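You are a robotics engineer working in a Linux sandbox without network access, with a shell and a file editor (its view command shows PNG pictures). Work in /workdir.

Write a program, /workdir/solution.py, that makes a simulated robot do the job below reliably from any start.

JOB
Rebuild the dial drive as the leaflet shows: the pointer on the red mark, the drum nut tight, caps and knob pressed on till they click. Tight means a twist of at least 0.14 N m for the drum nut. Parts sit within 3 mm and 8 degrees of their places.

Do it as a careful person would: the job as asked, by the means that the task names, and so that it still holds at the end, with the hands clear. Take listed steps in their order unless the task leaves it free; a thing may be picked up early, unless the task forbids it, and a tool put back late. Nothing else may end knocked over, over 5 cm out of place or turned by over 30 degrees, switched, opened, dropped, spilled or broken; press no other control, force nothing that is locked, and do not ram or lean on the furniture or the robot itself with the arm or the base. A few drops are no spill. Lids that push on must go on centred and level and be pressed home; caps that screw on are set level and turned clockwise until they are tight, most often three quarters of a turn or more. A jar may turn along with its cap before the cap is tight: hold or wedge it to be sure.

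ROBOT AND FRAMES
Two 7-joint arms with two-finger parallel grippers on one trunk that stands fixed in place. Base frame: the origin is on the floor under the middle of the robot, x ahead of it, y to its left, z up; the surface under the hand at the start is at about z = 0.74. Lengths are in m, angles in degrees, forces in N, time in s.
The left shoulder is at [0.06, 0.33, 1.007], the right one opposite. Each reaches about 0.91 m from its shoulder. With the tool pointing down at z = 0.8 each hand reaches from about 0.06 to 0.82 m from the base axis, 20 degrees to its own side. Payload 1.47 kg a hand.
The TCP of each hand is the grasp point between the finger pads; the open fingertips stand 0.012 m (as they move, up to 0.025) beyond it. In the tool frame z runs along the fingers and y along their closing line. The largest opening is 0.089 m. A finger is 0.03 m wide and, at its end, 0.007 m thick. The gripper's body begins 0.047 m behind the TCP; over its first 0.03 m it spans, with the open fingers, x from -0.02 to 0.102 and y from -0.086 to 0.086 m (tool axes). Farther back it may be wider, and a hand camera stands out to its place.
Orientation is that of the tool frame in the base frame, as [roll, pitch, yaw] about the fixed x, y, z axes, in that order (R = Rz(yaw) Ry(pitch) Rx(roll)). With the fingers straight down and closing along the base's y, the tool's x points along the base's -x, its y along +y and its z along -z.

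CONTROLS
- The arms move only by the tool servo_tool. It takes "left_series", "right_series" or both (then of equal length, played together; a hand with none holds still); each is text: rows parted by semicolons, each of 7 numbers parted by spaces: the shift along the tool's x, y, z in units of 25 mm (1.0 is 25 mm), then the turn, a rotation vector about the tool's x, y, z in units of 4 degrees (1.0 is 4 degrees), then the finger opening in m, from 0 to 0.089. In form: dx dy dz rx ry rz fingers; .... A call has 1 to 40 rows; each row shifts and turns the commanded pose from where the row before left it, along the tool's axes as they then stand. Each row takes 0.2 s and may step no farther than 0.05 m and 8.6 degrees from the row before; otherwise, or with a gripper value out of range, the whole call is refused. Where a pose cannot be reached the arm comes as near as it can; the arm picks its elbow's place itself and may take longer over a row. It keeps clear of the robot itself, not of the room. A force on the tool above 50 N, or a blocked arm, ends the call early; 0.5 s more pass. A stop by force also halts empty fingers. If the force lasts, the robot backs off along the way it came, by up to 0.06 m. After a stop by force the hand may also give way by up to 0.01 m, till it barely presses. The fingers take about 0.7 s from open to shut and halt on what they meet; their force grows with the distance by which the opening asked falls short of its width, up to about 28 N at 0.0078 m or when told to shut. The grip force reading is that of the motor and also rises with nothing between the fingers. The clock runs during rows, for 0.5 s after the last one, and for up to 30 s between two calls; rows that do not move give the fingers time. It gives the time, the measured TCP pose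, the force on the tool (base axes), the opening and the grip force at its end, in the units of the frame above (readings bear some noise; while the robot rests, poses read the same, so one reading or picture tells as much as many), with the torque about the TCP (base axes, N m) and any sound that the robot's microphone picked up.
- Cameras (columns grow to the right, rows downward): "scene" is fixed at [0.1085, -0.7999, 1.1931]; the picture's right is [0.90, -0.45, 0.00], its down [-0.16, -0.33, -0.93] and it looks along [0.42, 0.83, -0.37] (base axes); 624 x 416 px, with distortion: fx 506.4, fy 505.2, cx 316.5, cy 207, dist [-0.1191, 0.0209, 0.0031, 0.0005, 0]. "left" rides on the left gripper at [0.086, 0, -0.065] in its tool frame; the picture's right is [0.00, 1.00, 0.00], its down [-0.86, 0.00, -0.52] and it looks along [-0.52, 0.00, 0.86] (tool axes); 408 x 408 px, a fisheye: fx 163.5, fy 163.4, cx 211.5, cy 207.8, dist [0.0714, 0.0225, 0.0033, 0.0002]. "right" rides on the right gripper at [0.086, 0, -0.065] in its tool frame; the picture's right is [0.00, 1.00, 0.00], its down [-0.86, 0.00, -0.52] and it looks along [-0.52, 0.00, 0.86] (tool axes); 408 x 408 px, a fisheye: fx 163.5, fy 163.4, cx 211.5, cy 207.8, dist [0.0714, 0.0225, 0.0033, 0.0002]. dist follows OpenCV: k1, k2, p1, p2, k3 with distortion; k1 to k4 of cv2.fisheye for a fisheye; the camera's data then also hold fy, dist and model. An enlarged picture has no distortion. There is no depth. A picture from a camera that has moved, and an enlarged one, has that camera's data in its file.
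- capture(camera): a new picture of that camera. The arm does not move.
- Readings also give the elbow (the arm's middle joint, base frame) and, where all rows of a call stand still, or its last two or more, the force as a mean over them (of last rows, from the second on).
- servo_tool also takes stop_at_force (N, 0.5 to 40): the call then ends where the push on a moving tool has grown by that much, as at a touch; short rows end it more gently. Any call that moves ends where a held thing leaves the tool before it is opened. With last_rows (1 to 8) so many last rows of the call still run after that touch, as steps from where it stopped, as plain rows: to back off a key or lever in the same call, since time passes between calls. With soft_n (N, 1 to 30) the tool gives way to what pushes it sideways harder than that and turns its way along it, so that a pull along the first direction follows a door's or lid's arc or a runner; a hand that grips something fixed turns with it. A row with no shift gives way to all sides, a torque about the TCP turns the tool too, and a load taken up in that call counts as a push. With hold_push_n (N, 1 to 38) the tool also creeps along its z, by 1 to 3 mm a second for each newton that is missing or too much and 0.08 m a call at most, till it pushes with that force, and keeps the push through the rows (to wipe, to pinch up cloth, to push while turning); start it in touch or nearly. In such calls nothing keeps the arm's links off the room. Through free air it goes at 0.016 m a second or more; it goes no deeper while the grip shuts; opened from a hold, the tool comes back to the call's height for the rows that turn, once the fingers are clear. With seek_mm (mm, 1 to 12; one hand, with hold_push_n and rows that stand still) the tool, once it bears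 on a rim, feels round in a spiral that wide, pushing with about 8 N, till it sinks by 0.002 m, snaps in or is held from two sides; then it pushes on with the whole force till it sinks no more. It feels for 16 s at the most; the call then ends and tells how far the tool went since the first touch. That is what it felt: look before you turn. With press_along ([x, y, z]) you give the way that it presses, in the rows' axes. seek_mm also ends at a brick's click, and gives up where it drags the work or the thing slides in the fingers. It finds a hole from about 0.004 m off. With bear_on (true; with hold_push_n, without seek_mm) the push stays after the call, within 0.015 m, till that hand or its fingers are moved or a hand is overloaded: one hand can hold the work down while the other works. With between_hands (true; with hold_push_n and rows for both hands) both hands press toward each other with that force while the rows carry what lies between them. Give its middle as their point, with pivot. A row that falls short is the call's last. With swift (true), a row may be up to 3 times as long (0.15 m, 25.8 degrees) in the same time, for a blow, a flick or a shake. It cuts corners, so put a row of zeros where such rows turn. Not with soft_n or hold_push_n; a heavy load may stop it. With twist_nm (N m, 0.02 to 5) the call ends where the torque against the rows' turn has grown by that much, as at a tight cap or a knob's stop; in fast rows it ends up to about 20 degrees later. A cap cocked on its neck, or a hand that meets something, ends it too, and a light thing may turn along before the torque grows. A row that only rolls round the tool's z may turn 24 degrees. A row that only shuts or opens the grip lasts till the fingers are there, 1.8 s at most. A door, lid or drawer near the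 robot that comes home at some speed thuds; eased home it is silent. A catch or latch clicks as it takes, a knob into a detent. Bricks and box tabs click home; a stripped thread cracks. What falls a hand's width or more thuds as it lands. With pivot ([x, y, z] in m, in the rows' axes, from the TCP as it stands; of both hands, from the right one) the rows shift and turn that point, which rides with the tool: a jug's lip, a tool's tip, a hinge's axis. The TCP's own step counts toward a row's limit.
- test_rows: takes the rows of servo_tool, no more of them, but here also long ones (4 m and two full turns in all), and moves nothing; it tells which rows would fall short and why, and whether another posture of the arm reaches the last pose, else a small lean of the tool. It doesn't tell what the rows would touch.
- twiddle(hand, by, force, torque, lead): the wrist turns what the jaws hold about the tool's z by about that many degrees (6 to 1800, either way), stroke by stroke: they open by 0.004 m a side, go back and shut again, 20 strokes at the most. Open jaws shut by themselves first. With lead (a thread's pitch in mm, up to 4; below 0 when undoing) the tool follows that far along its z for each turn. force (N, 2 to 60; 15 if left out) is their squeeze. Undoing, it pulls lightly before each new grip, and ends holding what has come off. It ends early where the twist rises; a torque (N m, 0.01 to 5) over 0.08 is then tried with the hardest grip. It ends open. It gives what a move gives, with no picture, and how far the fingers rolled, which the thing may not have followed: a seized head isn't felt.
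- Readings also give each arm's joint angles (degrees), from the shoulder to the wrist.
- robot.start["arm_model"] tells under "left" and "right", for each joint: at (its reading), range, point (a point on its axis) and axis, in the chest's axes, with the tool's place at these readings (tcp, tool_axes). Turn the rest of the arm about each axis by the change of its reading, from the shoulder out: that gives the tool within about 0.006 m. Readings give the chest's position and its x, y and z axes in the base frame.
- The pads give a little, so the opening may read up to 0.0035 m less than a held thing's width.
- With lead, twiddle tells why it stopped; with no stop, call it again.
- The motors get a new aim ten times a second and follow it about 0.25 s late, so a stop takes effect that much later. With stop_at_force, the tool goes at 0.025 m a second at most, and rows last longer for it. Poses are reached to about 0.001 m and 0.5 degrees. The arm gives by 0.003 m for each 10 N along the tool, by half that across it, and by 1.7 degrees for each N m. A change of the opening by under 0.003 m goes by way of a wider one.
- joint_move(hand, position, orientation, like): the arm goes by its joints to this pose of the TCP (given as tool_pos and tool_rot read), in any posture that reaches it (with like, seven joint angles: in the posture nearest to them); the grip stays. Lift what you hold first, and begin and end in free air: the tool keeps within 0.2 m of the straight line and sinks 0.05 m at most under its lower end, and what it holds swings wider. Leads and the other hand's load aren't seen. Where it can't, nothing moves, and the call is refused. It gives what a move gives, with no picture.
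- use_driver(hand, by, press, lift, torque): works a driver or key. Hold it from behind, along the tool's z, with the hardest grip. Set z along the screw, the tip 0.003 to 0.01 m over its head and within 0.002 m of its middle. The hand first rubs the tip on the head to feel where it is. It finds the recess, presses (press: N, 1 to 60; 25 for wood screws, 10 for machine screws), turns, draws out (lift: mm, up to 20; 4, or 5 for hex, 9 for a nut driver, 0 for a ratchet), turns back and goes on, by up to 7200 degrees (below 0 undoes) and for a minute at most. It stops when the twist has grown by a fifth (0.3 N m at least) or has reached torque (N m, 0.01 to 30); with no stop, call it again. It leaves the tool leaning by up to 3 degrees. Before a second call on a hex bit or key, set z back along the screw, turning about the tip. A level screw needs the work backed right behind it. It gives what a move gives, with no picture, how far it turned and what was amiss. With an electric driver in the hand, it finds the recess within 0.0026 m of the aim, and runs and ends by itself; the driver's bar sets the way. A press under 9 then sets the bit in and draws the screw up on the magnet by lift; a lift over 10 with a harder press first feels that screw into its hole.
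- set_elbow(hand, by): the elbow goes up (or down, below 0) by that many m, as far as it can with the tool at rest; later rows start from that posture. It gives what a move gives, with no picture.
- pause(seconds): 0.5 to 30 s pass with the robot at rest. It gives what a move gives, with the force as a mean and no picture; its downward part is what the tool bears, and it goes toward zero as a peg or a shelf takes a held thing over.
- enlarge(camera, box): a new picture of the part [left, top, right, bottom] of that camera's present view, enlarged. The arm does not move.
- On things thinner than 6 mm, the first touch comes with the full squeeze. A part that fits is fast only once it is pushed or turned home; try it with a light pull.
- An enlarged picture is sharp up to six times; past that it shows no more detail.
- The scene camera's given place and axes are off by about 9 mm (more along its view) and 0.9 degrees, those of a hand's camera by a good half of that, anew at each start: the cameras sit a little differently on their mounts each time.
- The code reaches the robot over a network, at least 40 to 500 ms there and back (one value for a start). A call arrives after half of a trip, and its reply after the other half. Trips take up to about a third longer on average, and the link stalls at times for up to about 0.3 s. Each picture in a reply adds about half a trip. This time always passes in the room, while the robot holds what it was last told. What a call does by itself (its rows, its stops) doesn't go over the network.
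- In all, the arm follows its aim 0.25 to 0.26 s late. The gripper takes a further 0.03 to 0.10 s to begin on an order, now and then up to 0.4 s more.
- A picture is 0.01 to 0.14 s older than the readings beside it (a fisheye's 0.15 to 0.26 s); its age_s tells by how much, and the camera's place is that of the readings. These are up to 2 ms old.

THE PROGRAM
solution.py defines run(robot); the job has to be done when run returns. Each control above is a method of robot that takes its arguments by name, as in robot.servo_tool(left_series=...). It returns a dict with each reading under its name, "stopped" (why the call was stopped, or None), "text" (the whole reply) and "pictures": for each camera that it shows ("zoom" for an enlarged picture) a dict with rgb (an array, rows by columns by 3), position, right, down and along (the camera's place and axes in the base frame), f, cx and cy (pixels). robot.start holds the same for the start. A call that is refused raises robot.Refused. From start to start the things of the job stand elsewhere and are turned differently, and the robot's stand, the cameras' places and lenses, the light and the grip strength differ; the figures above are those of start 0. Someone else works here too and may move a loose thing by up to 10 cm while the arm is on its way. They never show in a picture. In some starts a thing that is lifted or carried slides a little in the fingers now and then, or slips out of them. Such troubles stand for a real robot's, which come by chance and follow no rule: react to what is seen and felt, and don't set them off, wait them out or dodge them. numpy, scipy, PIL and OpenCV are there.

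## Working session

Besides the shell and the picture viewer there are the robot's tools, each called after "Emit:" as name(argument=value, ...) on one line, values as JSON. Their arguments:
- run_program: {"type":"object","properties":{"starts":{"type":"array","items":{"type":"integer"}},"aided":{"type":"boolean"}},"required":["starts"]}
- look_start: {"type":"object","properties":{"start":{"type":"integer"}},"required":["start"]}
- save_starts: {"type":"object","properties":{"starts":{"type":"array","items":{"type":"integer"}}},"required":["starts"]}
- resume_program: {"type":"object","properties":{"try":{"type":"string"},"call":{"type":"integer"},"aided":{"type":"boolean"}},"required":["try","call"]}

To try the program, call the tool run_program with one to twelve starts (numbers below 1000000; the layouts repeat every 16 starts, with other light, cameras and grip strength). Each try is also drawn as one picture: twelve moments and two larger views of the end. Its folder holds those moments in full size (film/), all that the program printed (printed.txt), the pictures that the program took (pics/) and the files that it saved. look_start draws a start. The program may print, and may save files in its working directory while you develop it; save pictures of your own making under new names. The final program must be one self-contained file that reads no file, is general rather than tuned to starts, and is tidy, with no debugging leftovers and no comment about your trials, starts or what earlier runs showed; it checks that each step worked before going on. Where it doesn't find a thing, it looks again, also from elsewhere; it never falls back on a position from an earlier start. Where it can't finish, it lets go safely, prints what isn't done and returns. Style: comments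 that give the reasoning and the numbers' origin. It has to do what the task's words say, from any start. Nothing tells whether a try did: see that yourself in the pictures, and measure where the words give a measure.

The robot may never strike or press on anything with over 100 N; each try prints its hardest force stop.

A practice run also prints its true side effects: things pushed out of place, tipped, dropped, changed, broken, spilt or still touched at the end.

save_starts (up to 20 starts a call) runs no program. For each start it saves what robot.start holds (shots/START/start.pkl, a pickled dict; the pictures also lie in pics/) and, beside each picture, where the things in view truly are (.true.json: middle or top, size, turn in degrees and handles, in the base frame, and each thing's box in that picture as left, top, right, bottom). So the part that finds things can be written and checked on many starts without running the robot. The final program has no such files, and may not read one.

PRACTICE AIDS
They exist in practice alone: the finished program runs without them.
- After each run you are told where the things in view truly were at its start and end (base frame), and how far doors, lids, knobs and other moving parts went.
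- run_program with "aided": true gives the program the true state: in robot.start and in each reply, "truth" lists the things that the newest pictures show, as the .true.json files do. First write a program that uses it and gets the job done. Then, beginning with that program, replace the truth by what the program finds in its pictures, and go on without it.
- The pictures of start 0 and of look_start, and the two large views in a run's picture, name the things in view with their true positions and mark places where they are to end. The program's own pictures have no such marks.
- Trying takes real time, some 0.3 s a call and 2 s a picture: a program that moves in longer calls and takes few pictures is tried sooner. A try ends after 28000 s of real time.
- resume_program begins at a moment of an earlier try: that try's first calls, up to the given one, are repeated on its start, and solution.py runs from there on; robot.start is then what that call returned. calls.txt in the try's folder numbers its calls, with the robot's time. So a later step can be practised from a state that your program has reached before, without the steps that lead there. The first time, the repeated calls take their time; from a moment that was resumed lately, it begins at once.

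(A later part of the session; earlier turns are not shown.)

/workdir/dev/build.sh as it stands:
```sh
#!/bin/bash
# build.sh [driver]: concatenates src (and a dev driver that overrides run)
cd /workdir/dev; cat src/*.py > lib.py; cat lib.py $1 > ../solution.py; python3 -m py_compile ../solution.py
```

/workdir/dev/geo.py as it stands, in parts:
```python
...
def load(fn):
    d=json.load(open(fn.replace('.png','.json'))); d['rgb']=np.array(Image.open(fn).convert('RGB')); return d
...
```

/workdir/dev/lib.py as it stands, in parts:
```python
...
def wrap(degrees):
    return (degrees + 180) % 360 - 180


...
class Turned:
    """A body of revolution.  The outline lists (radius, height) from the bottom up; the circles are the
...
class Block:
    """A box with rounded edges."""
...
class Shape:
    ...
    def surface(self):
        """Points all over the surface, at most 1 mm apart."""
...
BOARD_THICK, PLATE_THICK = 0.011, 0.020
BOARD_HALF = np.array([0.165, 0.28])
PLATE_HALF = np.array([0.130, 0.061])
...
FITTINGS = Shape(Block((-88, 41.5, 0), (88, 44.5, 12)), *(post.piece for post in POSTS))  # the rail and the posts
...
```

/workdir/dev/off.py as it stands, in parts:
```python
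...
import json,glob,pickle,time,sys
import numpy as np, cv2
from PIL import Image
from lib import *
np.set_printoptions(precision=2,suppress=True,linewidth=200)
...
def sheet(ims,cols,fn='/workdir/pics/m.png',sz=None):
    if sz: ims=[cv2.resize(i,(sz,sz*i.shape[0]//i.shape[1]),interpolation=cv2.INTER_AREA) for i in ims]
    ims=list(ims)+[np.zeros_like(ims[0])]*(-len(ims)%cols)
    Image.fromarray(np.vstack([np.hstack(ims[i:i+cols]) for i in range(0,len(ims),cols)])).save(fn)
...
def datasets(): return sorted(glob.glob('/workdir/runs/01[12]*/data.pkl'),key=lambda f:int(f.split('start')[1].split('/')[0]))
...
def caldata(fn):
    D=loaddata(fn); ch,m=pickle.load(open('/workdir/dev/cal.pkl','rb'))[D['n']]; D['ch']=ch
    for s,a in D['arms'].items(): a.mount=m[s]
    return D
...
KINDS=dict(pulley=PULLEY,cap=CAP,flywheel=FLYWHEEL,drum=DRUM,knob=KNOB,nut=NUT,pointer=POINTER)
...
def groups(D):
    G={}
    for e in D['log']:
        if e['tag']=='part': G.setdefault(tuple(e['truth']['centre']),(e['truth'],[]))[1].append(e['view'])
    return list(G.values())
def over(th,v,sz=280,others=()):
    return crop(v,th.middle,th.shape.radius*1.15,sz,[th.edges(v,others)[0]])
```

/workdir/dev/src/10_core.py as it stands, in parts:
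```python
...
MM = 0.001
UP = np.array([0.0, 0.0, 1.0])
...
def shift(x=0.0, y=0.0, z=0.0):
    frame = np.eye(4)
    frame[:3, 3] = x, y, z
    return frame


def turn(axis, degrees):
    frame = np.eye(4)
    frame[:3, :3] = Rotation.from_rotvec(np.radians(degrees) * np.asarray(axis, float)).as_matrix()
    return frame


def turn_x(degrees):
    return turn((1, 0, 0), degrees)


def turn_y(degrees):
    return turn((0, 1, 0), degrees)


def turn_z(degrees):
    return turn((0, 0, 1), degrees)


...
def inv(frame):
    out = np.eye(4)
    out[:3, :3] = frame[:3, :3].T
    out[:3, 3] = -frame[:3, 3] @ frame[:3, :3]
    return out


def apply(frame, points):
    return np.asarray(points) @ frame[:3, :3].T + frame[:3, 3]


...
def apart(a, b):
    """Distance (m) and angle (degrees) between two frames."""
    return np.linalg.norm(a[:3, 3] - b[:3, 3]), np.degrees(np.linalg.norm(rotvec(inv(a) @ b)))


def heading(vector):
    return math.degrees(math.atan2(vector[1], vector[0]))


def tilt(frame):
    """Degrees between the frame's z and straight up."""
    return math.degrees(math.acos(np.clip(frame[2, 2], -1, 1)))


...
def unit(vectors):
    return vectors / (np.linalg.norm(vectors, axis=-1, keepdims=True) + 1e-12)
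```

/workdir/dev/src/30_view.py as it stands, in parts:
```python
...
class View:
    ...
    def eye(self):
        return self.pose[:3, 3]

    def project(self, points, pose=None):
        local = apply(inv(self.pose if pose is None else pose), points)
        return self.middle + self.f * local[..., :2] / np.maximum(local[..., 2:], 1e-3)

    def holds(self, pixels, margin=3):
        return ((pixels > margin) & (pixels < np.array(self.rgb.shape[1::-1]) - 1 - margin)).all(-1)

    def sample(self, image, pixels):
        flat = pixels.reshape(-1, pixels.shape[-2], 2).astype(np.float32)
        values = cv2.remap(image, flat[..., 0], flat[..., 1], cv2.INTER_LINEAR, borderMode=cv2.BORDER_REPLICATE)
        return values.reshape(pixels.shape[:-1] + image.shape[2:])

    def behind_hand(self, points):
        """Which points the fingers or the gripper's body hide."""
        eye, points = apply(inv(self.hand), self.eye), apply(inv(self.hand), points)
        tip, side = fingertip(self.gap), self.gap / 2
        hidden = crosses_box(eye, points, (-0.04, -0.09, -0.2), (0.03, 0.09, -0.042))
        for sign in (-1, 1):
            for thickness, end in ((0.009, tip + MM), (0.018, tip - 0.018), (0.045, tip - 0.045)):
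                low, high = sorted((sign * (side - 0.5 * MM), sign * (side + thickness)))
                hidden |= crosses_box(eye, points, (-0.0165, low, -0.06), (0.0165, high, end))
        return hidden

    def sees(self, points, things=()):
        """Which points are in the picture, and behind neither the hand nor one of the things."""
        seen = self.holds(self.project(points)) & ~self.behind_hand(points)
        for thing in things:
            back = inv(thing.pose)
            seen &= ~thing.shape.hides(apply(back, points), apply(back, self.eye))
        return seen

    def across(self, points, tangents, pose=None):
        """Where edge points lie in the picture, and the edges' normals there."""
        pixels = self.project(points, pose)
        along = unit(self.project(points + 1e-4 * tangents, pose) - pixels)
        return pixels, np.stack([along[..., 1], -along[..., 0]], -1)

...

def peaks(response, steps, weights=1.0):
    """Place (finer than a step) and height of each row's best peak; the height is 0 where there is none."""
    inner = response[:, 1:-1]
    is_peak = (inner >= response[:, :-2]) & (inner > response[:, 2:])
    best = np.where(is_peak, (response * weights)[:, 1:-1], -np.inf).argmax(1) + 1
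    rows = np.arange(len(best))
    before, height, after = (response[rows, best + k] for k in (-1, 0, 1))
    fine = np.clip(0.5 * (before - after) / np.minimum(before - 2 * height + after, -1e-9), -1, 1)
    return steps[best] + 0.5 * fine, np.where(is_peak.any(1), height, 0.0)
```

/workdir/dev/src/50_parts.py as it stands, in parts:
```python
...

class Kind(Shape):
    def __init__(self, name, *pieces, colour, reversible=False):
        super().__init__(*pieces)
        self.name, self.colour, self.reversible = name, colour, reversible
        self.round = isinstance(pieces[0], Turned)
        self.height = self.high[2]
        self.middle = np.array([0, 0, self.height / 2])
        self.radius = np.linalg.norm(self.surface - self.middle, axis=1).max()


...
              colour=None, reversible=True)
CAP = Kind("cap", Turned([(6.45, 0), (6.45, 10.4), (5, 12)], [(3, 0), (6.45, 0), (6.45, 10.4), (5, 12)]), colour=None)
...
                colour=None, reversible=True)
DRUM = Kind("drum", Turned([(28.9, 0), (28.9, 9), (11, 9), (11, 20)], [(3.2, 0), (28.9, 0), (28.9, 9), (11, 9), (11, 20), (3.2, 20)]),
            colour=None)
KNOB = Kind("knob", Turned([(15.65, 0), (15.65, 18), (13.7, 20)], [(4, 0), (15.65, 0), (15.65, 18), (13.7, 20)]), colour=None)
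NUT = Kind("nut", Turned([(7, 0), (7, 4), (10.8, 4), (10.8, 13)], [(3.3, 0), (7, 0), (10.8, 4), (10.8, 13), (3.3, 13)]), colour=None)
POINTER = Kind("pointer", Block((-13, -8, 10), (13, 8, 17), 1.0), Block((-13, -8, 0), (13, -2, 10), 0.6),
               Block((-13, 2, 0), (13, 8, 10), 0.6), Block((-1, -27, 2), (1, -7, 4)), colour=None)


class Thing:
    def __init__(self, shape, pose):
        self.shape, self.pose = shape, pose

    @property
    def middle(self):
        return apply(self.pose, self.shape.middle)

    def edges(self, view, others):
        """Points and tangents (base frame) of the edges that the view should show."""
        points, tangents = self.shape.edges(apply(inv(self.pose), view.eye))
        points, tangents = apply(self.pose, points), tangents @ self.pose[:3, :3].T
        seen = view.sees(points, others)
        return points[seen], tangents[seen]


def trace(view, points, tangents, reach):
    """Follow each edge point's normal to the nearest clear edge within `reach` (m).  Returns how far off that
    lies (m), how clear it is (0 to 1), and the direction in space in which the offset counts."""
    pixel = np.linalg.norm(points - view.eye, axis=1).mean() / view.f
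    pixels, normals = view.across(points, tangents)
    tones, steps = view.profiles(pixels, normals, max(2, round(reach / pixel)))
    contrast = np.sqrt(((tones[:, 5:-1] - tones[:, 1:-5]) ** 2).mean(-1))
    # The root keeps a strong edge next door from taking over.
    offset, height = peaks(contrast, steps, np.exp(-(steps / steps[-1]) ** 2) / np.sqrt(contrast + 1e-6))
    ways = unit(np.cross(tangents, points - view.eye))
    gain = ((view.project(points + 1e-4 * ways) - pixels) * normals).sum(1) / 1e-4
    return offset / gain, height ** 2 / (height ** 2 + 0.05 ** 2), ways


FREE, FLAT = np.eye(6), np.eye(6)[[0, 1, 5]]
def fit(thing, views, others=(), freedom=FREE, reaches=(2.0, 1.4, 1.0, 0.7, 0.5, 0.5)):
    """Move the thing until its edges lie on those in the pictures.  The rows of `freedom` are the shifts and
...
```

```bash
cd /workdir/dev && python3 - <<'EOF'
s=open('src/30_view.py').read()
s=s.replace('''    def behind_hand(self''','''    def redraw(self, grid):
        """The tones at a grid of points in space, smoothed to the grid's cell, and which of them are in sight."""
        pixels = self.project(grid)
        cell = np.median(np.linalg.norm(np.diff(pixels, axis=0), axis=-1))
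        tone = cv2.GaussianBlur(self.tone, (0, 0), 0.35 * cell) if cell > 1.5 else self.tone
        seen = self.sample(self.clear, pixels) > 0.99
        return self.sample(tone, pixels), seen & self.holds(pixels)

    @functools.cached_property
    def clear(self):
        """1 where the picture shows the room, 0 where it shows the hand."""
        rows, columns = self.rgb.shape[:2]
        pixels = np.dstack(np.meshgrid(np.arange(1.5, columns, 4), np.arange(1.5, rows, 4)))
        rays = np.dstack([(pixels - self.middle) / self.f, np.ones(pixels.shape[:2])])
        clear = (~self.behind_hand(apply(self.pose, rays))).astype(np.float32)
        return cv2.resize(cv2.erode(clear, np.ones((3, 3))), (columns, rows))

    @functools.cached_property
    def field(self):
        return edge_field(self.tone, 1.3)

    def behind_hand(self''')
s=s.replace('''def peaks(''','''def doubled(directions):
    """A direction in a picture with its angle doubled, so that opposite ones are alike and square ones opposed."""
    x, y = np.moveaxis(directions, -1, 0)
    return np.stack([x * x - y * y, 2 * x * y], -1)


def edge_field(tone, blur):
    """The doubled normals of a picture's edges, each edge worth up to 1 and spread by `blur` pixels.  Summed
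    along an outline, edges that follow it add up while clutter cancels out."""
    dx, dy = (cv2.Sobel(tone, cv2.CV_32F, *order, scale=1 / 8) for order in ((1, 0), (0, 1)))
    crest = cv2.Canny((1000 * dx).astype(np.int16), (1000 * dy).astype(np.int16), 8, 14, L2gradient=True) > 0
    power = (dx * dx + dy * dy).mean(-1, keepdims=True)
    field = doubled(np.stack([dx, dy], -1)).mean(2) / (power + 0.02 ** 2) * crest[..., None]
    field = cv2.GaussianBlur(field, (0, 0), blur) * (2.5 * blur)
    return field / np.maximum(1, np.linalg.norm(field, axis=-1, keepdims=True))


def likeness(tone, colour):
    """1 where red / green and green / blue (as logarithms) lie within the colour's ranges, fading to 0."""
    ratios = tone[..., :2] - tone[..., 1:]
    low, high = np.array(colour, np.float32).T
    return np.clip(1 - np.maximum(low - ratios, ratios - high).max(-1) / 0.07, 0, 1)


def flat_grid(frame, half, cell):
    """A grid of points in the frame's xy plane, round its origin."""
    x, y = (np.arange(-round(h / cell), round(h / cell) + 1) * cell for h in np.broadcast_to(half, 2))
    return apply(frame, np.dstack(np.meshgrid(x, y, [0.0])))


def peaks(''')
open('src/30_view.py','w').write(s)
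s=open('src/10_core.py').read()
s=s.replace('''def apply(frame''','''def pointing(direction):
    """A frame whose z runs along the direction."""
    return turn_z(heading(direction)) @ turn_y(math.degrees(math.acos(np.clip(unit(direction)[2], -1, 1))))


def apply(frame''')
open('src/10_core.py','w').write(s)
s=open('src/50_parts.py').read()
a=s.index('class Kind'); b=s.index('class Thing')
s=s[:a]+'''class Kind(Shape):
    CELLS = 13  # cells of a template to the part's radius

    def __init__(self, name, *pieces, colour, reversible=False):
        super().__init__(*pieces)
        self.name, self.colour, self.reversible = name, colour, reversible
        self.round = isinstance(pieces[0], Turned)
        self.height, self.width = self.high[2], self.high[0] - self.low[0]
        self.middle = np.array([0, 0, self.height / 2])
        self.radius = np.linalg.norm(self.surface - self.middle, axis=1).max()
        self.sample = self.surface[np.random.default_rng(0).choice(len(self.surface), 400, replace=False)]

    @functools.cached_property
    def templates(self):
        """How the part looks from all sides, 15 degrees apart: its turns (in a camera's axes), and for each
        a flattened picture of its edges and one of its area."""
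        size, cell, turns, edges, areas = 2 * self.CELLS + 1, self.radius / self.CELLS, [], [], []
        for polar in range(0, 91 if self.reversible else 181, 15):
            count = max(1, round(24 * math.sin(math.radians(polar))))
            for azimuth in np.arange(1 if self.round else count) * 360 / count:
                toward = turn_z(azimuth) @ turn_y(polar)
                points, tangents = self.edges(self.middle + 0.25 * toward[:3, 2])
                spins = count if self.round else 20
                for spin in np.arange(spins) * 360 / spins:
                    turned = inv(toward @ turn_x(180) @ turn_z(spin))

                    def cells(points):
                        local = apply(turned, points - self.middle)
                        place = np.rint(local[:, :2] / (1 + local[:, 2:] / 0.25) / cell).astype(int) + self.CELLS
                        return np.clip(place, 0, size - 1) @ (1, size)

                    edge, area = np.zeros((size * size, 2), np.float32), np.zeros(size * size, np.float32)
                    np.add.at(edge, cells(points), -doubled(unit(apply(turned, tangents)[:, :2])) / len(points))
                    area[cells(self.sample)] = 1
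                    turns.append(turned)
                    edges.append(edge.T.ravel())
                    areas.append(area / area.sum())
        return turns, np.array(edges), np.array(areas)


# The colours are ranges of log(red / green) and log(green / blue) that hold under warm and cold light.
PULLEY = Kind("pulley", Turned([(11.5, 0), (11.5, 2.6), (9.5, 2.6), (9.5, 6.4), (11.5, 6.4), (11.5, 9)],
                               [(3, 0), (11.5, 0), (11.5, 2.6), (11.5, 6.4), (11.5, 9), (3, 9)]),
              colour=[(-0.05, 0.16), (-0.03, 0.3)], reversible=True)
CAP = Kind("cap", Turned([(6.45, 0), (6.45, 10.4), (5, 12)], [(3, 0), (6.45, 0), (6.45, 10.4), (5, 12)]),
           colour=[(0.33, 1.5), (-0.05, 0.33)])
POINTER = Kind("pointer", Block((-13, -8, 9.5), (13, 8, 17), 1.5), Block((-13, -8, 0), (13, -1.8, 9.5), 0.6),
               Block((-13, 1.8, 0), (13, 8, 9.5), 0.6), Block((-0.8, -27, 1.5), (0.8, -7, 3.7), 0.2),
               colour=[(0.25, 0.85), (0.38, 1.3)])
FLYWHEEL = Kind("flywheel", Turned([(23.95, 0), (23.95, 14)], [(4.2, 0), (23.95, 0), (23.95, 14), (4.2, 14)]),
                colour=[(-0.07, 0.12), (-0.04, 0.2)], reversible=True)
DRUM = Kind("drum", Turned([(28.9, 0), (28.9, 9), (11, 9), (11, 20)],
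                           [(4.2, 0), (28.9, 0), (28.9, 9), (11, 9), (11, 20), (3.2, 20)]),
            colour=[(-0.14, 0.03), (-0.07, 0.15)])
KNOB = Kind("knob", Turned([(15.65, 0), (15.65, 18), (13.7, 20)], [(4.2, 0), (15.65, 0), (15.65, 18), (13.7, 20)]),
            colour=[(-0.1, 0.16), (-0.05, 0.25)])
NUT = Kind("nut", Turned([(7, 0), (7, 4), (10.8, 4), (10.8, 13)], [(3.3, 0), (7, 0), (10.8, 4), (10.8, 13), (3.3, 13)]),
           colour=[(-0.1, 0.4), (0.42, 1.2)])


'''+s[b:]
s=s.replace('''        return points[seen], tangents[seen]

''','''        return points[seen], tangents[seen]

    def evidence(self, views, others=()):
        """How well the pictures bear the thing out: about 0.7 for a real one, below 0.4 by chance."""
        edge, colour = [], []
        for view in views:
            points, tangents = self.edges(view, others)
            body = apply(self.pose, self.shape.sample[:120])
            body = body[view.sees(body, others)]
            if len(points) > 20 and len(body) > 20:
                pixels, normals = view.across(points, tangents)
                edge.append((view.sample(view.field, pixels) * doubled(normals)).sum(1).mean())
                colour.append(likeness(view.sample(view.tone, view.project(body)), self.shape.colour).mean())
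        # Glare and mirrored green spoil a part of the colour.
        return np.mean(edge) * min(1, 0.3 + 1.2 * np.mean(colour)) if edge else 0.0

''',1)
s+='''def guesses(kind, view, point, span, count):
    """The poses within `span` of the line of sight through the point that best match the templates."""
    cell, size = kind.radius / kind.CELLS, 2 * kind.CELLS + 1
    facing = shift(*point) @ pointing(point - view.eye)
    border = math.ceil(span / cell)
    tone, seen = view.redraw(flat_grid(facing, (kind.CELLS + border) * cell, cell / 2))
    field = (edge_field(tone, 1.5) * seen[..., None])[::2, ::2]
    colour = np.where(seen, likeness(tone, kind.colour), np.float32(0.5))[::2, ::2]
    turns, edges, areas = kind.templates
    edge, area = (sliding_window_view(image, (size, size), (0, 1)).reshape((2 * border + 1) ** 2, -1) @ templates.T
                  for image, templates in ((field, edges), (colour, areas)))
    score = edge * (0.2 + area)
    found = []
    for k in np.argsort(-score.max(0)):
        row, column = np.subtract(divmod(score[:, k].argmax(), 2 * border + 1), border) * cell
        thing = Thing(kind, facing @ shift(column, row) @ turns[k] @ shift(*-kind.middle))
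        if all(thing.turn_from(other) > 25 for other in found):
            found.append(thing)
        if len(found) == count:
            break
    return found


'''
s=s.replace('''    def edges(self, view, others):''','''    def turn_from(self, other):
        """Degrees between the two, not counting turns that leave the part as it is."""
        if not self.shape.round:
            return apart(self.pose, other.pose)[1]
        angle = tilt(inv(other.pose) @ self.pose)
        return min(angle, 180 - angle) if self.shape.reversible else angle

    def edges(self, view, others):''')
open('src/50_parts.py','w').write(s)
s=open('src/10_core.py').read()
s=s.replace('import numpy as np\n','import numpy as np\nfrom numpy.lib.stride_tricks import sliding_window_view\n')
open('src/10_core.py','w').write(s)
EOF
cat > src/60_bench.py <<'EOF'
# ---------------------------------------------------------------- the bench

GREEN = [(-0.4, -0.12), (0.15, 0.45)]
BOARD = Shape(Block((-165, -280, -11), (165, 280, 0)))
PLATE = Shape(Block((-130, -61, -20), (130, 61, 0)))
BOARD_TOP = Shape(Block((-165, -280, -0.6), (165, 280, 0)))  # its outline is where the green ends
BOARD_TOP.middle, BOARD_TOP.radius = np.zeros(3), 0.3


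def find_board(views, chassis):
    """The green rectangle on which the chassis stands; its frame lies in its top, x away from the robot."""
    cell, best = 4 * MM, (-np.inf, None)
    middle = shift(*chassis[:3, 3] - PLATE_THICK * UP)
    grid = flat_grid(middle, 0.65, cell)
    green, looks = np.zeros(grid.shape[:2]), np.zeros(grid.shape[:2])
    for view in views:
        tone, seen = view.redraw(grid)
        green += (2 * likeness(tone, GREEN) - 1) * seen
        looks += seen
    green = (green / np.maximum(looks, 1)).astype(np.float32)
    for yaw in np.arange(-90, 90, 2.0):
        x, y, _ = np.moveaxis(abs(flat_grid(turn_z(-yaw), 0.36, cell)), -1, 0)
        beyond = np.maximum(x - BOARD_HALF[0], y - BOARD_HALF[1])
        score = cv2.matchTemplate(green, (np.sign(-beyond) * (abs(beyond) < 0.03)).astype(np.float32), cv2.TM_CCORR)
        row, column = np.subtract(np.unravel_index(score.argmax(), score.shape), len(score) // 2) * cell
        if score.max() > best[0]:
            best = score.max(), middle @ shift(column, row) @ turn_z(yaw)
    return fit(Thing(BOARD_TOP, best[1]), views, freedom=FLAT, reaches=(8, 5, 3, 2, 1.5)).pose


class Bench:
    """What is known of the things on the table."""

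    def __init__(self, chassis, board):
        self.chassis, self.board = chassis, board
        self.loose, self.fitted = [], []

    @property
    def table_z(self):
        return self.board[2, 3] - BOARD_THICK

    def things(self, but=None):
        fixed = [Thing(BOARD, self.board), Thing(PLATE, self.chassis), Thing(FITTINGS, self.chassis)]
        return fixed + [thing for thing in self.fitted + self.loose if thing is not but]

    def off_board(self, points):
        """How far the points lie outside the board's outline; below 0 inside it."""
        return (abs(apply(inv(self.board), points)[..., :2]) - BOARD_HALF).max(-1)

    def off_plate(self, points):
        return (abs(apply(inv(self.chassis), points)[..., :2]) - PLATE_HALF).max(-1)

    def ground(self, points, slack=0.0):
        """The height of the table, the board or the plate under the points."""
        return (self.table_z + BOARD_THICK * (self.off_board(points) < -slack)
                + PLATE_THICK * (self.off_plate(points) < -slack))

    def gap_under(self, thing):
        """The air between the thing and the ground; below 0 where they overlap."""
        points = apply(thing.pose, thing.shape.surface[::5])
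        return (points[:, 2] - self.ground(points, 2 * MM)).min()

    def lowered(self, thing, eye):
        """The thing moved along its line of sight until it touches the ground."""
        way = (thing.middle - eye) / (eye - thing.middle)[2]
        moved = (Thing(thing.shape, shift(*way * drop * MM) @ thing.pose) for drop in range(-30, 40, 2))
        return next((thing for thing in moved if self.gap_under(thing) < 0), thing)

    def laid_flat(self, thing):
        """The thing set squarely on the face that is most nearly down."""
        up = thing.pose[2, :3]
        if thing.shape.round and abs(up[2]) < 0.4:
            face = unit(up * (1, 1, 0))
        else:
            axis = 2 if thing.shape.round else abs(up).argmax()
            face = np.eye(3)[axis] * np.sign(up[axis])
        square = turn(unit(np.cross(face, up)), math.degrees(math.acos(min(1, face @ up))))
        pose = thing.pose @ shift(*thing.shape.middle) @ square @ shift(*-thing.shape.middle)
        lowest = apply(pose, thing.shape.surface)[:, 2].min()
        return Thing(thing.shape, shift(z=self.ground(thing.middle) - lowest) @ pose)

    def recognise(self, kind, views, point, span, count=4, others=None):
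        """The best explanation of the pictures by a part of this kind near the point: (evidence, thing).
        Lying flat is the rule, so a leaning pose has to explain them better by a margin."""
        others = self.things() if others is None else others
        wide = max(2.0, 0.12 * kind.radius / MM)
        reaches = (1.5 * wide, wide, 0.7 * wide, 1.0, 0.7, 0.5)
        tried = []
        for view in views:
            for guess in guesses(kind, view, point, span, count):
                guess = fit(self.lowered(guess, view.eye), [view], others, FREE, reaches[:3])
                tried.append(fit(self.lowered(guess, view.eye), views, others, FREE, reaches))
        rated = []
        for thing in tried:
            afloat = max(0.0, abs(self.gap_under(thing)) - 3 * MM)
            rated.append((thing.evidence(views, others) - 0.06 - afloat / 0.05, thing))
            flat = self.laid_flat(self.lowered(thing, views[0].eye) if len(views) == 1 else thing)
            if flat.turn_from(thing) < 20:
                flat = fit(flat, views, others, FLAT, reaches[1:])
                rated.append((flat.evidence(views, others) - max(0.0, -self.gap_under(flat) - MM) / 0.05, flat))
        return max(rated, key=lambda item: item[0])

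    def spots(self, views, kinds, count):
        """For each kind, the places where the pictures show something compact of its size and colour."""
        grid = flat_grid(self.board @ shift(z=6 * MM), BOARD_HALF + 0.13, MM)
        found = {kind: [] for kind in kinds}
        for view in views:
            tone, seen = view.redraw(grid)
            field = edge_field(tone, 1.0) * seen[..., None]
            for kind in kinds:
                radius = round(kind.width / 2 / MM)
                offsets = np.dstack(np.meshgrid(*[np.arange(-2 * radius, 2 * radius + 1)] * 2)).astype(np.float32)
                ring = np.exp(-((np.linalg.norm(offsets, axis=-1) / radius - 1.05) / 0.3) ** 2) / (6.3 * radius)
                ring = doubled(unit(offsets)) * ring[..., None]
                score = sum(cv2.filter2D(field[..., k], -1, ring[..., k]) for k in (0, 1))
                score *= 0.1 + cv2.blur(likeness(tone, kind.colour) * seen, (radius, radius))
                for row, column in np.argwhere((score == maximum_filter(score, 2 * radius)) & (score > 0.15)):
                    found[kind].append((score[row, column], grid[row, column], view))
        for kind in kinds:
            kept = []
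            for spot in sorted(found[kind], key=lambda spot: -spot[0]):
                if all(np.linalg.norm(spot[1] - other[1]) > 0.7 * kind.width for other in kept):
                    kept.append(spot)
            found[kind] = kept[:count]
        return found


EOF
./build.sh; cat >> off.py <<'EOF'
def bench_of(D):
    V=[e['view'] for e in D['log'] if e['tag']=='over']
    try: B=pickle.load(open('/workdir/dev/boards.pkl','rb'))[D['n']]
    except Exception: B=find_board(V,D['ch'])
    return Bench(D['ch'],B),V
def parts_truth(D): return [t for t in D['things'] if t['name'].split()[-1] in KINDS]
EOF
cat > t20.py <<'EOF'
from off import *
BB={}
for fn in datasets():
    D=caldata(fn); t0=time.time()
    b,V=bench_of(D); BB[D['n']]=b.board; t1=time.time()
    t=[t for t in D['things'] if 'board' in t['name']][0]
    sp=b.spots(V,list(KINDS.values()),30); out=''
    for t2 in parts_truth(D):
        k=kind(t2); r=[i for i,s in enumerate(sp[k]) if np.linalg.norm(s[1][:2]-t2['centre'][:2])<.018]
        if not r or r[0]>=(3 if k in(PULLEY,CAP) else 1): out+=f" {k.name}:t{t2['tilt']}:{r[:1]}"
    print(D['n'],(b.board[:2,3]-t['centre'][:2])*1000,round(heading(b.board[:3,0])-t['yaw']-90,1),round(t1-t0,1),round(time.time()-t1,1),out)
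pickle.dump(BB,open('boards.pkl','wb'))
EOF
python3 t20.py
```

```text
16 [-1.77  1.3 ] 0.1 1.3 8.0  pulley:t180:[3] pointer:t0:[1] nut:t0:[2]
17 [-1.55 -0.17] 0.0 1.1 9.9  pulley:t0:[3] flywheel:t27:[1] nut:t0:[1]
18 [-1.54  0.11] -0.0 1.3 9.1  pulley:t0:[3]
19 [-0.96  0.45] -0.1 1.3 8.9 
20 [-2.2   1.63] 0.1 1.2 7.4  pulley:t0:[3] drum:t0:[1] pointer:t0:[1] nut:t0:[2]
21 [-1.88  0.07] -0.2 1.7 9.9  pointer:t26:[1]
22 [-1.67  0.43] -0.2 1.5 8.8  pulley:t0:[3] pointer:t0:[2]
23 [-1.65  1.22] 0.0 1.4 8.4  flywheel:t0:[1] pointer:t0:[1] nut:t0:[1]
24 [-1.72  0.57] 0.0 1.1 10.8  pulley:t0:[3] pointer:t0:[1]
25 [-1.76  2.98] -0.1 1.2 7.2  pulley:t53:[12]
26 [-2.55  0.79] -0.0 1.0 7.7  pulley:t90:[4] pointer:t0:[3] nut:t0:[2]
27 [-2.24 -0.35] 0.1 1.3 8.4  pointer:t0:[2] nut:t0:[1]
28 [-2.38  1.25] -0.2 1.3 7.8  nut:t0:[2]
29 [-1.1   0.91] -0.0 1.6 9.6  pointer:t90:[1]
31 [-1.35  0.14] 0.2 1.3 8.0  pulley:t0:[3] pointer:t0:[] nut:t56:[1]
```

```bash
cd /workdir/dev && python3 - <<'EOF'
s=open('src/60_bench.py').read()
s=s.replace('''BOARD_TOP = Shape(Block((-165, -280, -0.6), (165, 280, 0)))  # its outline is where the green ends
BOARD_TOP.middle, BOARD_TOP.radius = np.zeros(3), 0.3
''','')
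s=s.replace('''    return fit(Thing(BOARD_TOP, best[1]), views, freedom=FLAT, reaches=(8, 5, 3, 2, 1.5)).pose
''','''    # The share of green along short lines across the outline tells how far out each edge really lies.
    board, along = best[1], np.linspace(-0.9, 0.9, 30)
    rim = np.concatenate([np.c_[0 * along + sign, along][:, order] for sign in (-1, 1) for order in ((0, 1), (1, 0))])
    normals, rim = np.c_[np.trunc(rim), 0 * rim[:, 0]], np.c_[rim * BOARD_HALF, 0 * rim[:, 0]]
    for reach in (12 * MM, 5 * MM):
        rows = []
        for view in views:
            tone, seen = view.redraw(apply(board, rim + normals * np.linspace(-reach, reach, 25)[:, None, None]))
            green = likeness(tone, GREEN)
            good = seen.all(0) & (green[0] > 0.8) & (green[-1] < 0.2)
            rows.append(np.c_[normals[:, :2], np.cross(rim, normals)[:, 2], (2 * green.mean(0) - 1) * reach][good])
        rows = np.concatenate(rows)
        x, y, angle = least_squares(lambda move: np.r_[rows[:, :3] @ move - rows[:, 3], 0.01 * move], np.zeros(3),
                                    loss="cauchy", f_scale=MM).x
        board = board @ shift(x, y) @ turn_z(math.degrees(angle))
    return board
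''')
open('src/60_bench.py','w').write(s)
EOF
./build.sh; rm boards.pkl; cat > t21.py <<'EOF'
from off import *
BB={}
for fn in datasets():
    D=caldata(fn); b,V=bench_of(D); BB[D['n']]=b.board
    t=[t for t in D['things'] if 'board' in t['name']][0]
    print(D['n'],(b.board[:2,3]-t['centre'][:2])*1000,round(heading(b.board[:3,0])-t['yaw']-90,1),end='; ')
    if D['n']==31: sheet([v.rgb for v in V],4)
pickle.dump(BB,open('boards.pkl','wb'))
EOF
python3 t21.py; cat > t22.py <<'EOF'
from off import *
ims=[]; EV={}
rng=np.random.default_rng(0)
for fn in datasets():
    D=caldata(fn); b,_=bench_of(D); t0=time.time(); out=''
    for t,V in groups(D):
        k=kind(t)
        for VV in ([V[:1],V] if len(V)>1 else [V]):
            ev,th=b.recognise(k,VV,np.array(t['centre'])+rng.normal(0,.003,3),.012)
            c=apply(th.pose,(k.low+k.high)/2); err=(c-t['centre'])*1000; dt=abs(tilt(th.pose)-t['tilt'])
            if k.reversible: dt=min(dt,abs(180-tilt(th.pose)-t['tilt']))
            if k is POINTER and t['tilt']==0: dt=max(dt,abs(wrap(heading(th.pose[:3,0])-t['yaw'])))
            EV.setdefault(k.name,[]).append(ev)
            if abs(err).max()>1.6 or dt>2.5 or ev<.5:
                out+=f"\n   {k.name} t{t['tilt']} nv{len(VV)} ev {ev:.2f} err {err} tilt {tilt(th.pose):.0f}"; ims.append(over(th,VV[-1],280,b.things()))
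    print(D['n'],round(time.time()-t0,1),out)
for k,v in EV.items(): print(k,np.percentile(v,[0,10,50,100]))
if ims: sheet(ims[:24],6,fn='/workdir/pics/m2.png')
EOF
python3 t22.py
```

```text
16 [ 0.68 -1.09] 0.0; 17 [-0.82 -0.27] 0.1; 18 [0.34 2.52] -0.5; 19 [0.09 0.21] -0.0; 20 [ 1.47 -1.52] 0.0; 21 [-1.99 -0.12] -0.2; 22 [-1.75  1.24] -0.2; 23 [-1.38 -2.11] 0.3; 24 [-2.24  2.13] -0.1; 25 [-1.16  1.17] -0.0; 26 [-3.96 -2.2 ] 0.1; 27 [1.3  1.62] -0.0; 28 [-1.38  0.32] -0.2; 29 [-1.17 -0.9 ] 0.1; 31 [0.33 0.76] -0.2; 16 10.8 
17 10.1 
18 7.8 
   pulley t0 nv1 ev 0.70 err [-3.69 -0.63  6.02] tilt 27
   pointer t90 nv1 ev 0.53 err [ 6.52  6.02 -8.28] tilt 0
19 8.0 
   pulley t0 nv1 ev 0.66 err [-3.32 -0.07  5.73] tilt 28
   pulley t0 nv1 ev 0.70 err [-3.86  0.32  6.22] tilt 28
20 7.7 
21 6.2 
22 6.9 
23 7.7 
   pulley t0 nv1 ev 0.70 err [-2.85  0.74  5.16] tilt 34
24 6.9 
   flywheel t14 nv1 ev 0.63 err [ 1.54  0.78 -1.61] tilt 22
25 8.6 
   pulley t53 nv1 ev 0.69 err [0.33 1.28 0.82] tilt 47
   flywheel t21 nv1 ev 0.48 err [ 1.43 -1.39 -0.97] tilt 26
26 10.7 
27 6.4 
   pulley t0 nv1 ev 0.66 err [-1.11  0.35  1.48] tilt 15
28 6.8 
   flywheel t14 nv1 ev 0.39 err [ 3.42  1.31 -2.9 ] tilt 26
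29 6.2 
   pulley t0 nv1 ev 0.67 err [-3.46  0.87  5.79] tilt 27
31 8.0 
   pulley t0 nv1 ev 0.69 err [-3.68 -0.13  6.52] tilt 26
   flywheel t14 nv1 ev 0.44 err [ 2.45  1.21 -3.46] tilt 20
pulley [0.66 0.69 0.82 0.88]
pointer [0.53 0.71 0.83 0.89]
nut [0.66 0.72 0.83 0.85]
cap [0.74 0.78 0.82 0.87]
flywheel [0.39 0.48 0.81 0.9 ]
drum [0.68 0.79 0.83 0.87]
knob [0.62 0.66 0.69 0.73]
```

View /workdir/pics/m.png

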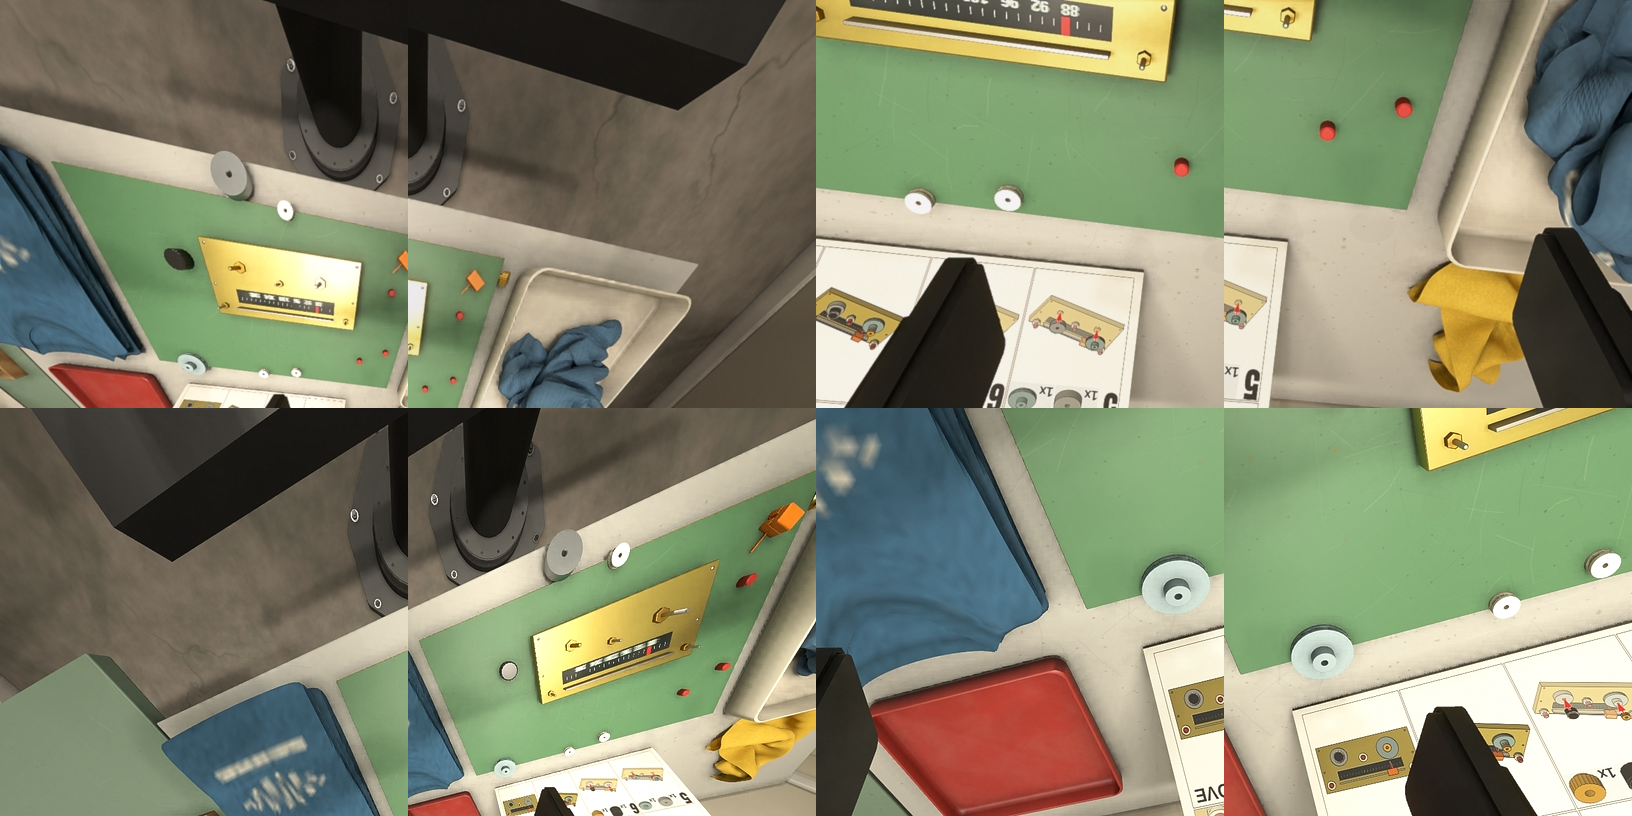

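```bash
cd /workdir/dev && python3 - <<'EOF'
s=open('src/60_bench.py').read()
s=s.replace("flat.turn_from(thing) < 20","flat.turn_from(thing) < 40")
s+='''    def take_stock(self, views, wanted):
        """Make the list of loose parts anew from these pictures; `wanted` tells how many of each kind to expect."""
        self.loose, self.doubtful, rated = [], [], []
        for kind, spots in self.spots(views, list(wanted), 16).items():
            sure = 0
            for _, point, view in spots:
                if sure < wanted[kind]:
                    rated.append(self.recognise(kind, [view], point, 0.6 * kind.radius + 6 * MM, 2))
                    sure += rated[-1][0] > 0.7
        return rated
'''
s=s.replace('''        return found


    def take_stock''','''        return found

    def take_stock''')
open('src/60_bench.py','w').write(s)
EOF
./build.sh; cat > t23.py <<'EOF'
from off import *
ims=[]
for fn in datasets()[int(sys.argv[1])::2]:
    D=caldata(fn); b,V=bench_of(D); t0=time.time()
    R=b.take_stock(V,{k:3 if k in(PULLEY,CAP) else 1 for k in KINDS.values()}); out=''
    for k in KINDS.values():
        out+=' |'+k.name[:3]
        for ev,th in sorted([r for r in R if r[1].shape is k],key=lambda r:-r[0])[:5 if k in(PULLEY,CAP) else 2]:
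            t=min(parts_truth(D),key=lambda t:np.linalg.norm(th.middle-t['centre'])); d=np.linalg.norm(th.middle-t['centre'])
            out+=f" {ev*100:.0f}"+('' if d<.016 and kind(t) is k else '('+kind(t).name[:3]+')' if d<.025 else 'x')
    print(D['n'],round(time.time()-t0),out)
EOF
export OMP_NUM_THREADS=1; python3 t23.py 0 > o0.txt & python3 t23.py 1 > o1.txt; wait; cat o0.txt o1.txt
```

```text
16 24  |pul 78 75 71(nut) 51(pul) 45(kno) |cap 68 61 58x 57 55 |fly 89 |dru 79 |kno 86 |nut 62 52(poi) |poi 50 40x
18 20  |pul 80 78(kno) 75 |cap 80 77 74 |fly 88 |dru 88 |kno 90 |nut 82 |poi 65 49x
20 26  |pul 75 75 71 |cap 91 71 68 68 54x |fly 85 |dru 67x 63x |kno 80 |nut 62 60x |poi 66(poi) 40x
22 22  |pul 83(nut) 79 72 |cap 66 62 61 57x 55x |fly 90 |dru 84 |kno 80 |nut 64 54x |poi 61(poi) 47x
24 18  |pul 77 77 75 70(kno) |cap 72x 72x 69 66 60 |fly 75 |dru 79 |kno 85 |nut 77 |poi 66 44x
26 18  |pul 77 76(dru) 73 55(kno) |cap 85 75 69 66 66 |fly 88 |dru 81 |kno 88 |nut 74 38x |poi 48 44(nut)
28 19  |pul 83 75 71 |cap 89 80 79 |fly 71 |dru 85 |kno 88 |nut 67 54x |poi 55 28x
31 19  |pul 78 72 71 62(kno) |cap 75 72 70 |fly 70 |dru 78 |kno 92 |nut 53x 43x |poi 57 41x
17 27  |pul 84(nut) 78 77 70 59(kno) |cap 74 70 68 60 55x |fly 66x 64 |dru 88 |kno 90 |nut 69 51x |poi 57 35x
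19 22  |pul 77 76 75 |cap 64 61 54x 53x 53x |fly 85 |dru 76 |kno 78 |nut 88 |poi 61 38x
21 20  |pul 82 81 73 |cap 73 71 63x 63x 63x |fly 89 |dru 89 |kno 74 |nut 80 |poi 50x 44x
23 20  |pul 81(nut) 80 78 69(dru) 67 |cap 71 62x 62x 62x 61x |fly 87 |dru 83 |kno 75 |nut 77 42x |poi 48x 45(nut)
25 21  |pul 79 78 61(kno) 58x 52x |cap 71 71 62 61x 60x |fly 70 |dru 84 |kno 87 |nut 79 |poi 67 46x
27 14  |pul 82 80 71 |cap 71 64 64 56x 56x |fly 81 |dru 82 |kno 82 |nut 69 62x |poi 71 21x
29 11  |pul 84 79 76 |cap 71 67 64 61x 60x |fly 84 |dru 81 |kno 82 |nut 89 |poi 77 11(nut)
```

```bash
cd /workdir && cat tt.py; grep -l -i "test_rows" runs/*/calls.txt; python3 - <<'EOF'
import pickle,numpy as np
S=pickle.load(open('shots/0/start.pkl','rb'))
for s in('left','right'):
    m=S['arm_model'][s]
    for k,v in m.items(): print(s,k,v)
print([k for k in S])
EOF
grep -i -m6 -A3 "fall\|posture" runs/00[2-9]*/printed.txt | cut -c1-400 | head -30; cat runs/012_start16/j.txt | cut -c1-200 | head -30
```

```text
import json,glob
for s in range(16):
    seen=[];out=[]
    for c in ('scene','left','right'):
        for t in json.load(open(f'shots/{s}/pics/000_{c}.true.json'))['things']:
            key=(t['name'],tuple(t['centre']))
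            if key in seen: continue
            seen.append(key)
            if 'shirt' in t['name'] or 'basket' in t['name']: continue
            if t['name'] in('dial drive chassis','green job board','dial drive leaflet') or t.get('tilt',0)!=0 or t.get('foot_top_z',[0])[0]<0.75:
                out.append(f"{t['name'].split()[-1]} {t['centre']} y{t.get('yaw')} t{t.get('tilt')}")
    print(s,'; '.join(out))
left at [39.07, -16.46, -14.76, 123.26, -4.33, 72.74, -153.79]
left range [[-175.0, 175.0], [-116.0, 118.0], [-175.0, 175.0], [-3.0, 181.0], [-175.0, 175.0], [-95.0, 178.0], [-175.0, 175.0]]
left point [[0.06, 0.33, 0.0], [0.06, 0.33, 0.0], [-0.0045, 0.3823, 0.281], [0.0418, 0.362, 0.2954], [0.3584, 0.2128, 0.2675], [0.3584, 0.2128, 0.2675], [0.4266, 0.1793, 0.1705]]
left axis [[0.0, 0.0, -1.0], [0.6303, 0.7763, 0.0], [0.22, -0.1786, -0.959], [0.4198, 0.9047, -0.0722], [-0.857, 0.4213, 0.2968], [0.4412, 0.8974, 0.0], [0.0001, 0.0, 1.0]]
left slides [False, False, False, False, False, False, False]
left tcp [0.4266, 0.1793, 0.0207]
left tool_axes [[-1.0, -0.0004, 0.0001], [-0.0004, 1.0, 0.0], [-0.0001, 0.0, -1.0]]
right at [88.14, -35.22, -62.76, 120.02, -31.41, 79.62, -143.37]
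right range [[-175.0, 175.0], [-116.0, 118.0], [-175.0, 175.0], [-3.0, 181.0], [-175.0, 175.0], [-95.0, 178.0], [-175.0, 175.0]]
right point [[0.06, -0.33, 0.0], [0.06, -0.33, 0.0], [0.0545, -0.4989, 0.2394], [0.1018, -0.4808, 0.2532], [0.4058, -0.3051, 0.2566], [0.4058, -0.3051, 0.2566], [0.4668, -0.2598, 0.1596]]
right axis [[0.0, 0.0, 1.0], [-0.9995, 0.0325, 0.0], [-0.0188, -0.5764, 0.8169], [-0.4338, 0.7409, 0.5128], [0.7894, 0.5869, -0.1801], [-0.5966, 0.8025, 0.0002], [-0.0001, 0.0001, -1.0]]
right slides [False, False, False, False, False, False, False]
right tcp [0.4668, -0.2597, 0.0098]
right tool_axes [[-1.0, 0.0, 0.0001], [0.0, 1.0, 0.0001], [-0.0001, 0.0001, -1.0]]
['stopped', 'text', 'clock', 'left_tool_pos', 'left_tool_rot', 'left_wrist_force', 'left_torque', 'left_finger_gap', 'left_gripper_force', 'left_joint angles', 'left_elbow', 'right_tool_pos', 'right_tool_rot', 'right_wrist_force', 'right_torque', 'right_finger_gap', 'right_gripper_force', 'right_joint angles', 'right_elbow', 'chest position', 'chest axes', 'pictures', 'arm_model']
right [ 360. -420. 1020.] roll 40 st 0.352 [4.3, -35.4, -16.8, 138.5, -9.9, 75.8, -130.4] 4.9 
left [654.73 -79.32 887.71] roll 27 st 0.619 [34.1, 50.2, 2.9, 58.3, -7.7, 62.6, -149.3] 3.3 
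left [565.61  11.89 876.  ] roll 24 st 0.624 [24.3, 50.9, 8.6, 55.1, 1.5, 94.6, -157.3] 4.1 
left [624.84 -59.47 885.82] roll 92 st 0.623 [36.8, 51.3, -3.9, 54.9, 3.4, 74.0, -89.2] 4.8 
left [629.97 -50.5  885.82] roll 151 st 0.622 [40.3, 51.1, -12.7, 55.2, 10.1, 74.9, -33.4] 0.4 
left [611.56 158.5  850.05] roll 25 st 0.510 [17.3, 27.3, 0.1, 100.0, -0.4, 52.6, -154.3] 1.0 
left [581.47 113.46 850.05] roll 25 st 0.497 [20.3, 25.2, 2.6, 103.5, -1.7, 51.3, -153.5] 1.4 
left [424.84 176.04 850.05] roll 26 st 0.332 [18.4, -3.2, 3.9, 142.3, 0.1, 40.7, -154.8] 4.8 
left [437.03 160.55 850.05] roll 97 st 0.349 [17.8, -0.3, 6.8, 137.7, 0.5, 42.8, -82.6] 5.1 
left [489.89  84.61 850.05] roll 25 st 0.428 [16.6, 13.8, 13.7, 120.8, -5.0, 45.9, -151.1] 0.9 
left [494.65  76.59 850.05] roll 96 st 0.436 [27.0, 14.7, 3.4, 119.0, -1.4, 46.3, -83.0] 0.8 
left [417.    20.49 850.05] roll 25 st 0.406 [24.1, 9.6, 17.1, 126.6, -4.5, 44.2, -151.4] 3.3 
left [443.27 -70.67 850.05] roll 25 st 0.487 [31.9, 24.1, 16.3, 106.4, -8.8, 50.7, -148.4] 2.3 
left [ 360.  420. 1020.] roll 40 st 0.352 [-4.0, -33.3, -9.8, 137.9, -5.9, 75.1, -133.8] 1.0 
right [654.4  -82.43 887.71] roll 27 st 0.543 [25.5, 32.3, -2.1, 87.9, -4.3, 51.3, -149.6] 4.5 
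right [ 613.83 -128.75  876.  ] roll 24 st 0.616 [15.1, 47.9, 2.9, 60.5, 5.8, 91.9, -159.3] 1.1 
right [694.94 -65.   885.82] roll 92 st 0.625 [28.6, 52.0, -11.8, 53.9, 9.6, 74.7, -91.9] 1.8 
right [698.54 -75.99 885.82] roll 151 st 0.624 [31.8, 52.5, -20.0, 54.5, 16.2, 75.1, -35.5] 1.5 
right [ 596.73 -351.65  850.05] roll 25 st 0.470 [8.4, 20.8, -11.6, 110.8, 5.6, 48.7, -158.4] 0.5 
right [ 548.64 -256.47  850.05] roll 25 st 0.428 [15.0, 12.7, -6.6, 121.9, 1.7, 45.2, -155.7] 3.3 
right [ 424.69 -323.14  850.05] roll 25 st 0.302 [10.9, -9.6, -9.8, 148.9, -2.2, 40.2, -152.8] 3.2 
right [ 538.11 -161.29  850.05] roll 25 st 0.440 [20.1, 15.5, -0.6, 118.5, 0.0, 46.2, -154.4] 5.0 
right [ 449.66 -151.85  850.05] roll 26 st 0.364 [22.0, 2.2, 2.4, 135.3, -0.3, 42.0, -154.3] 2.6 
right [ 360. -420. 1020.] roll 40 st 0.352 [1.8, -33.3, -15.2, 137.0, -8.1, 75.2, -132.1] 5.2 
```

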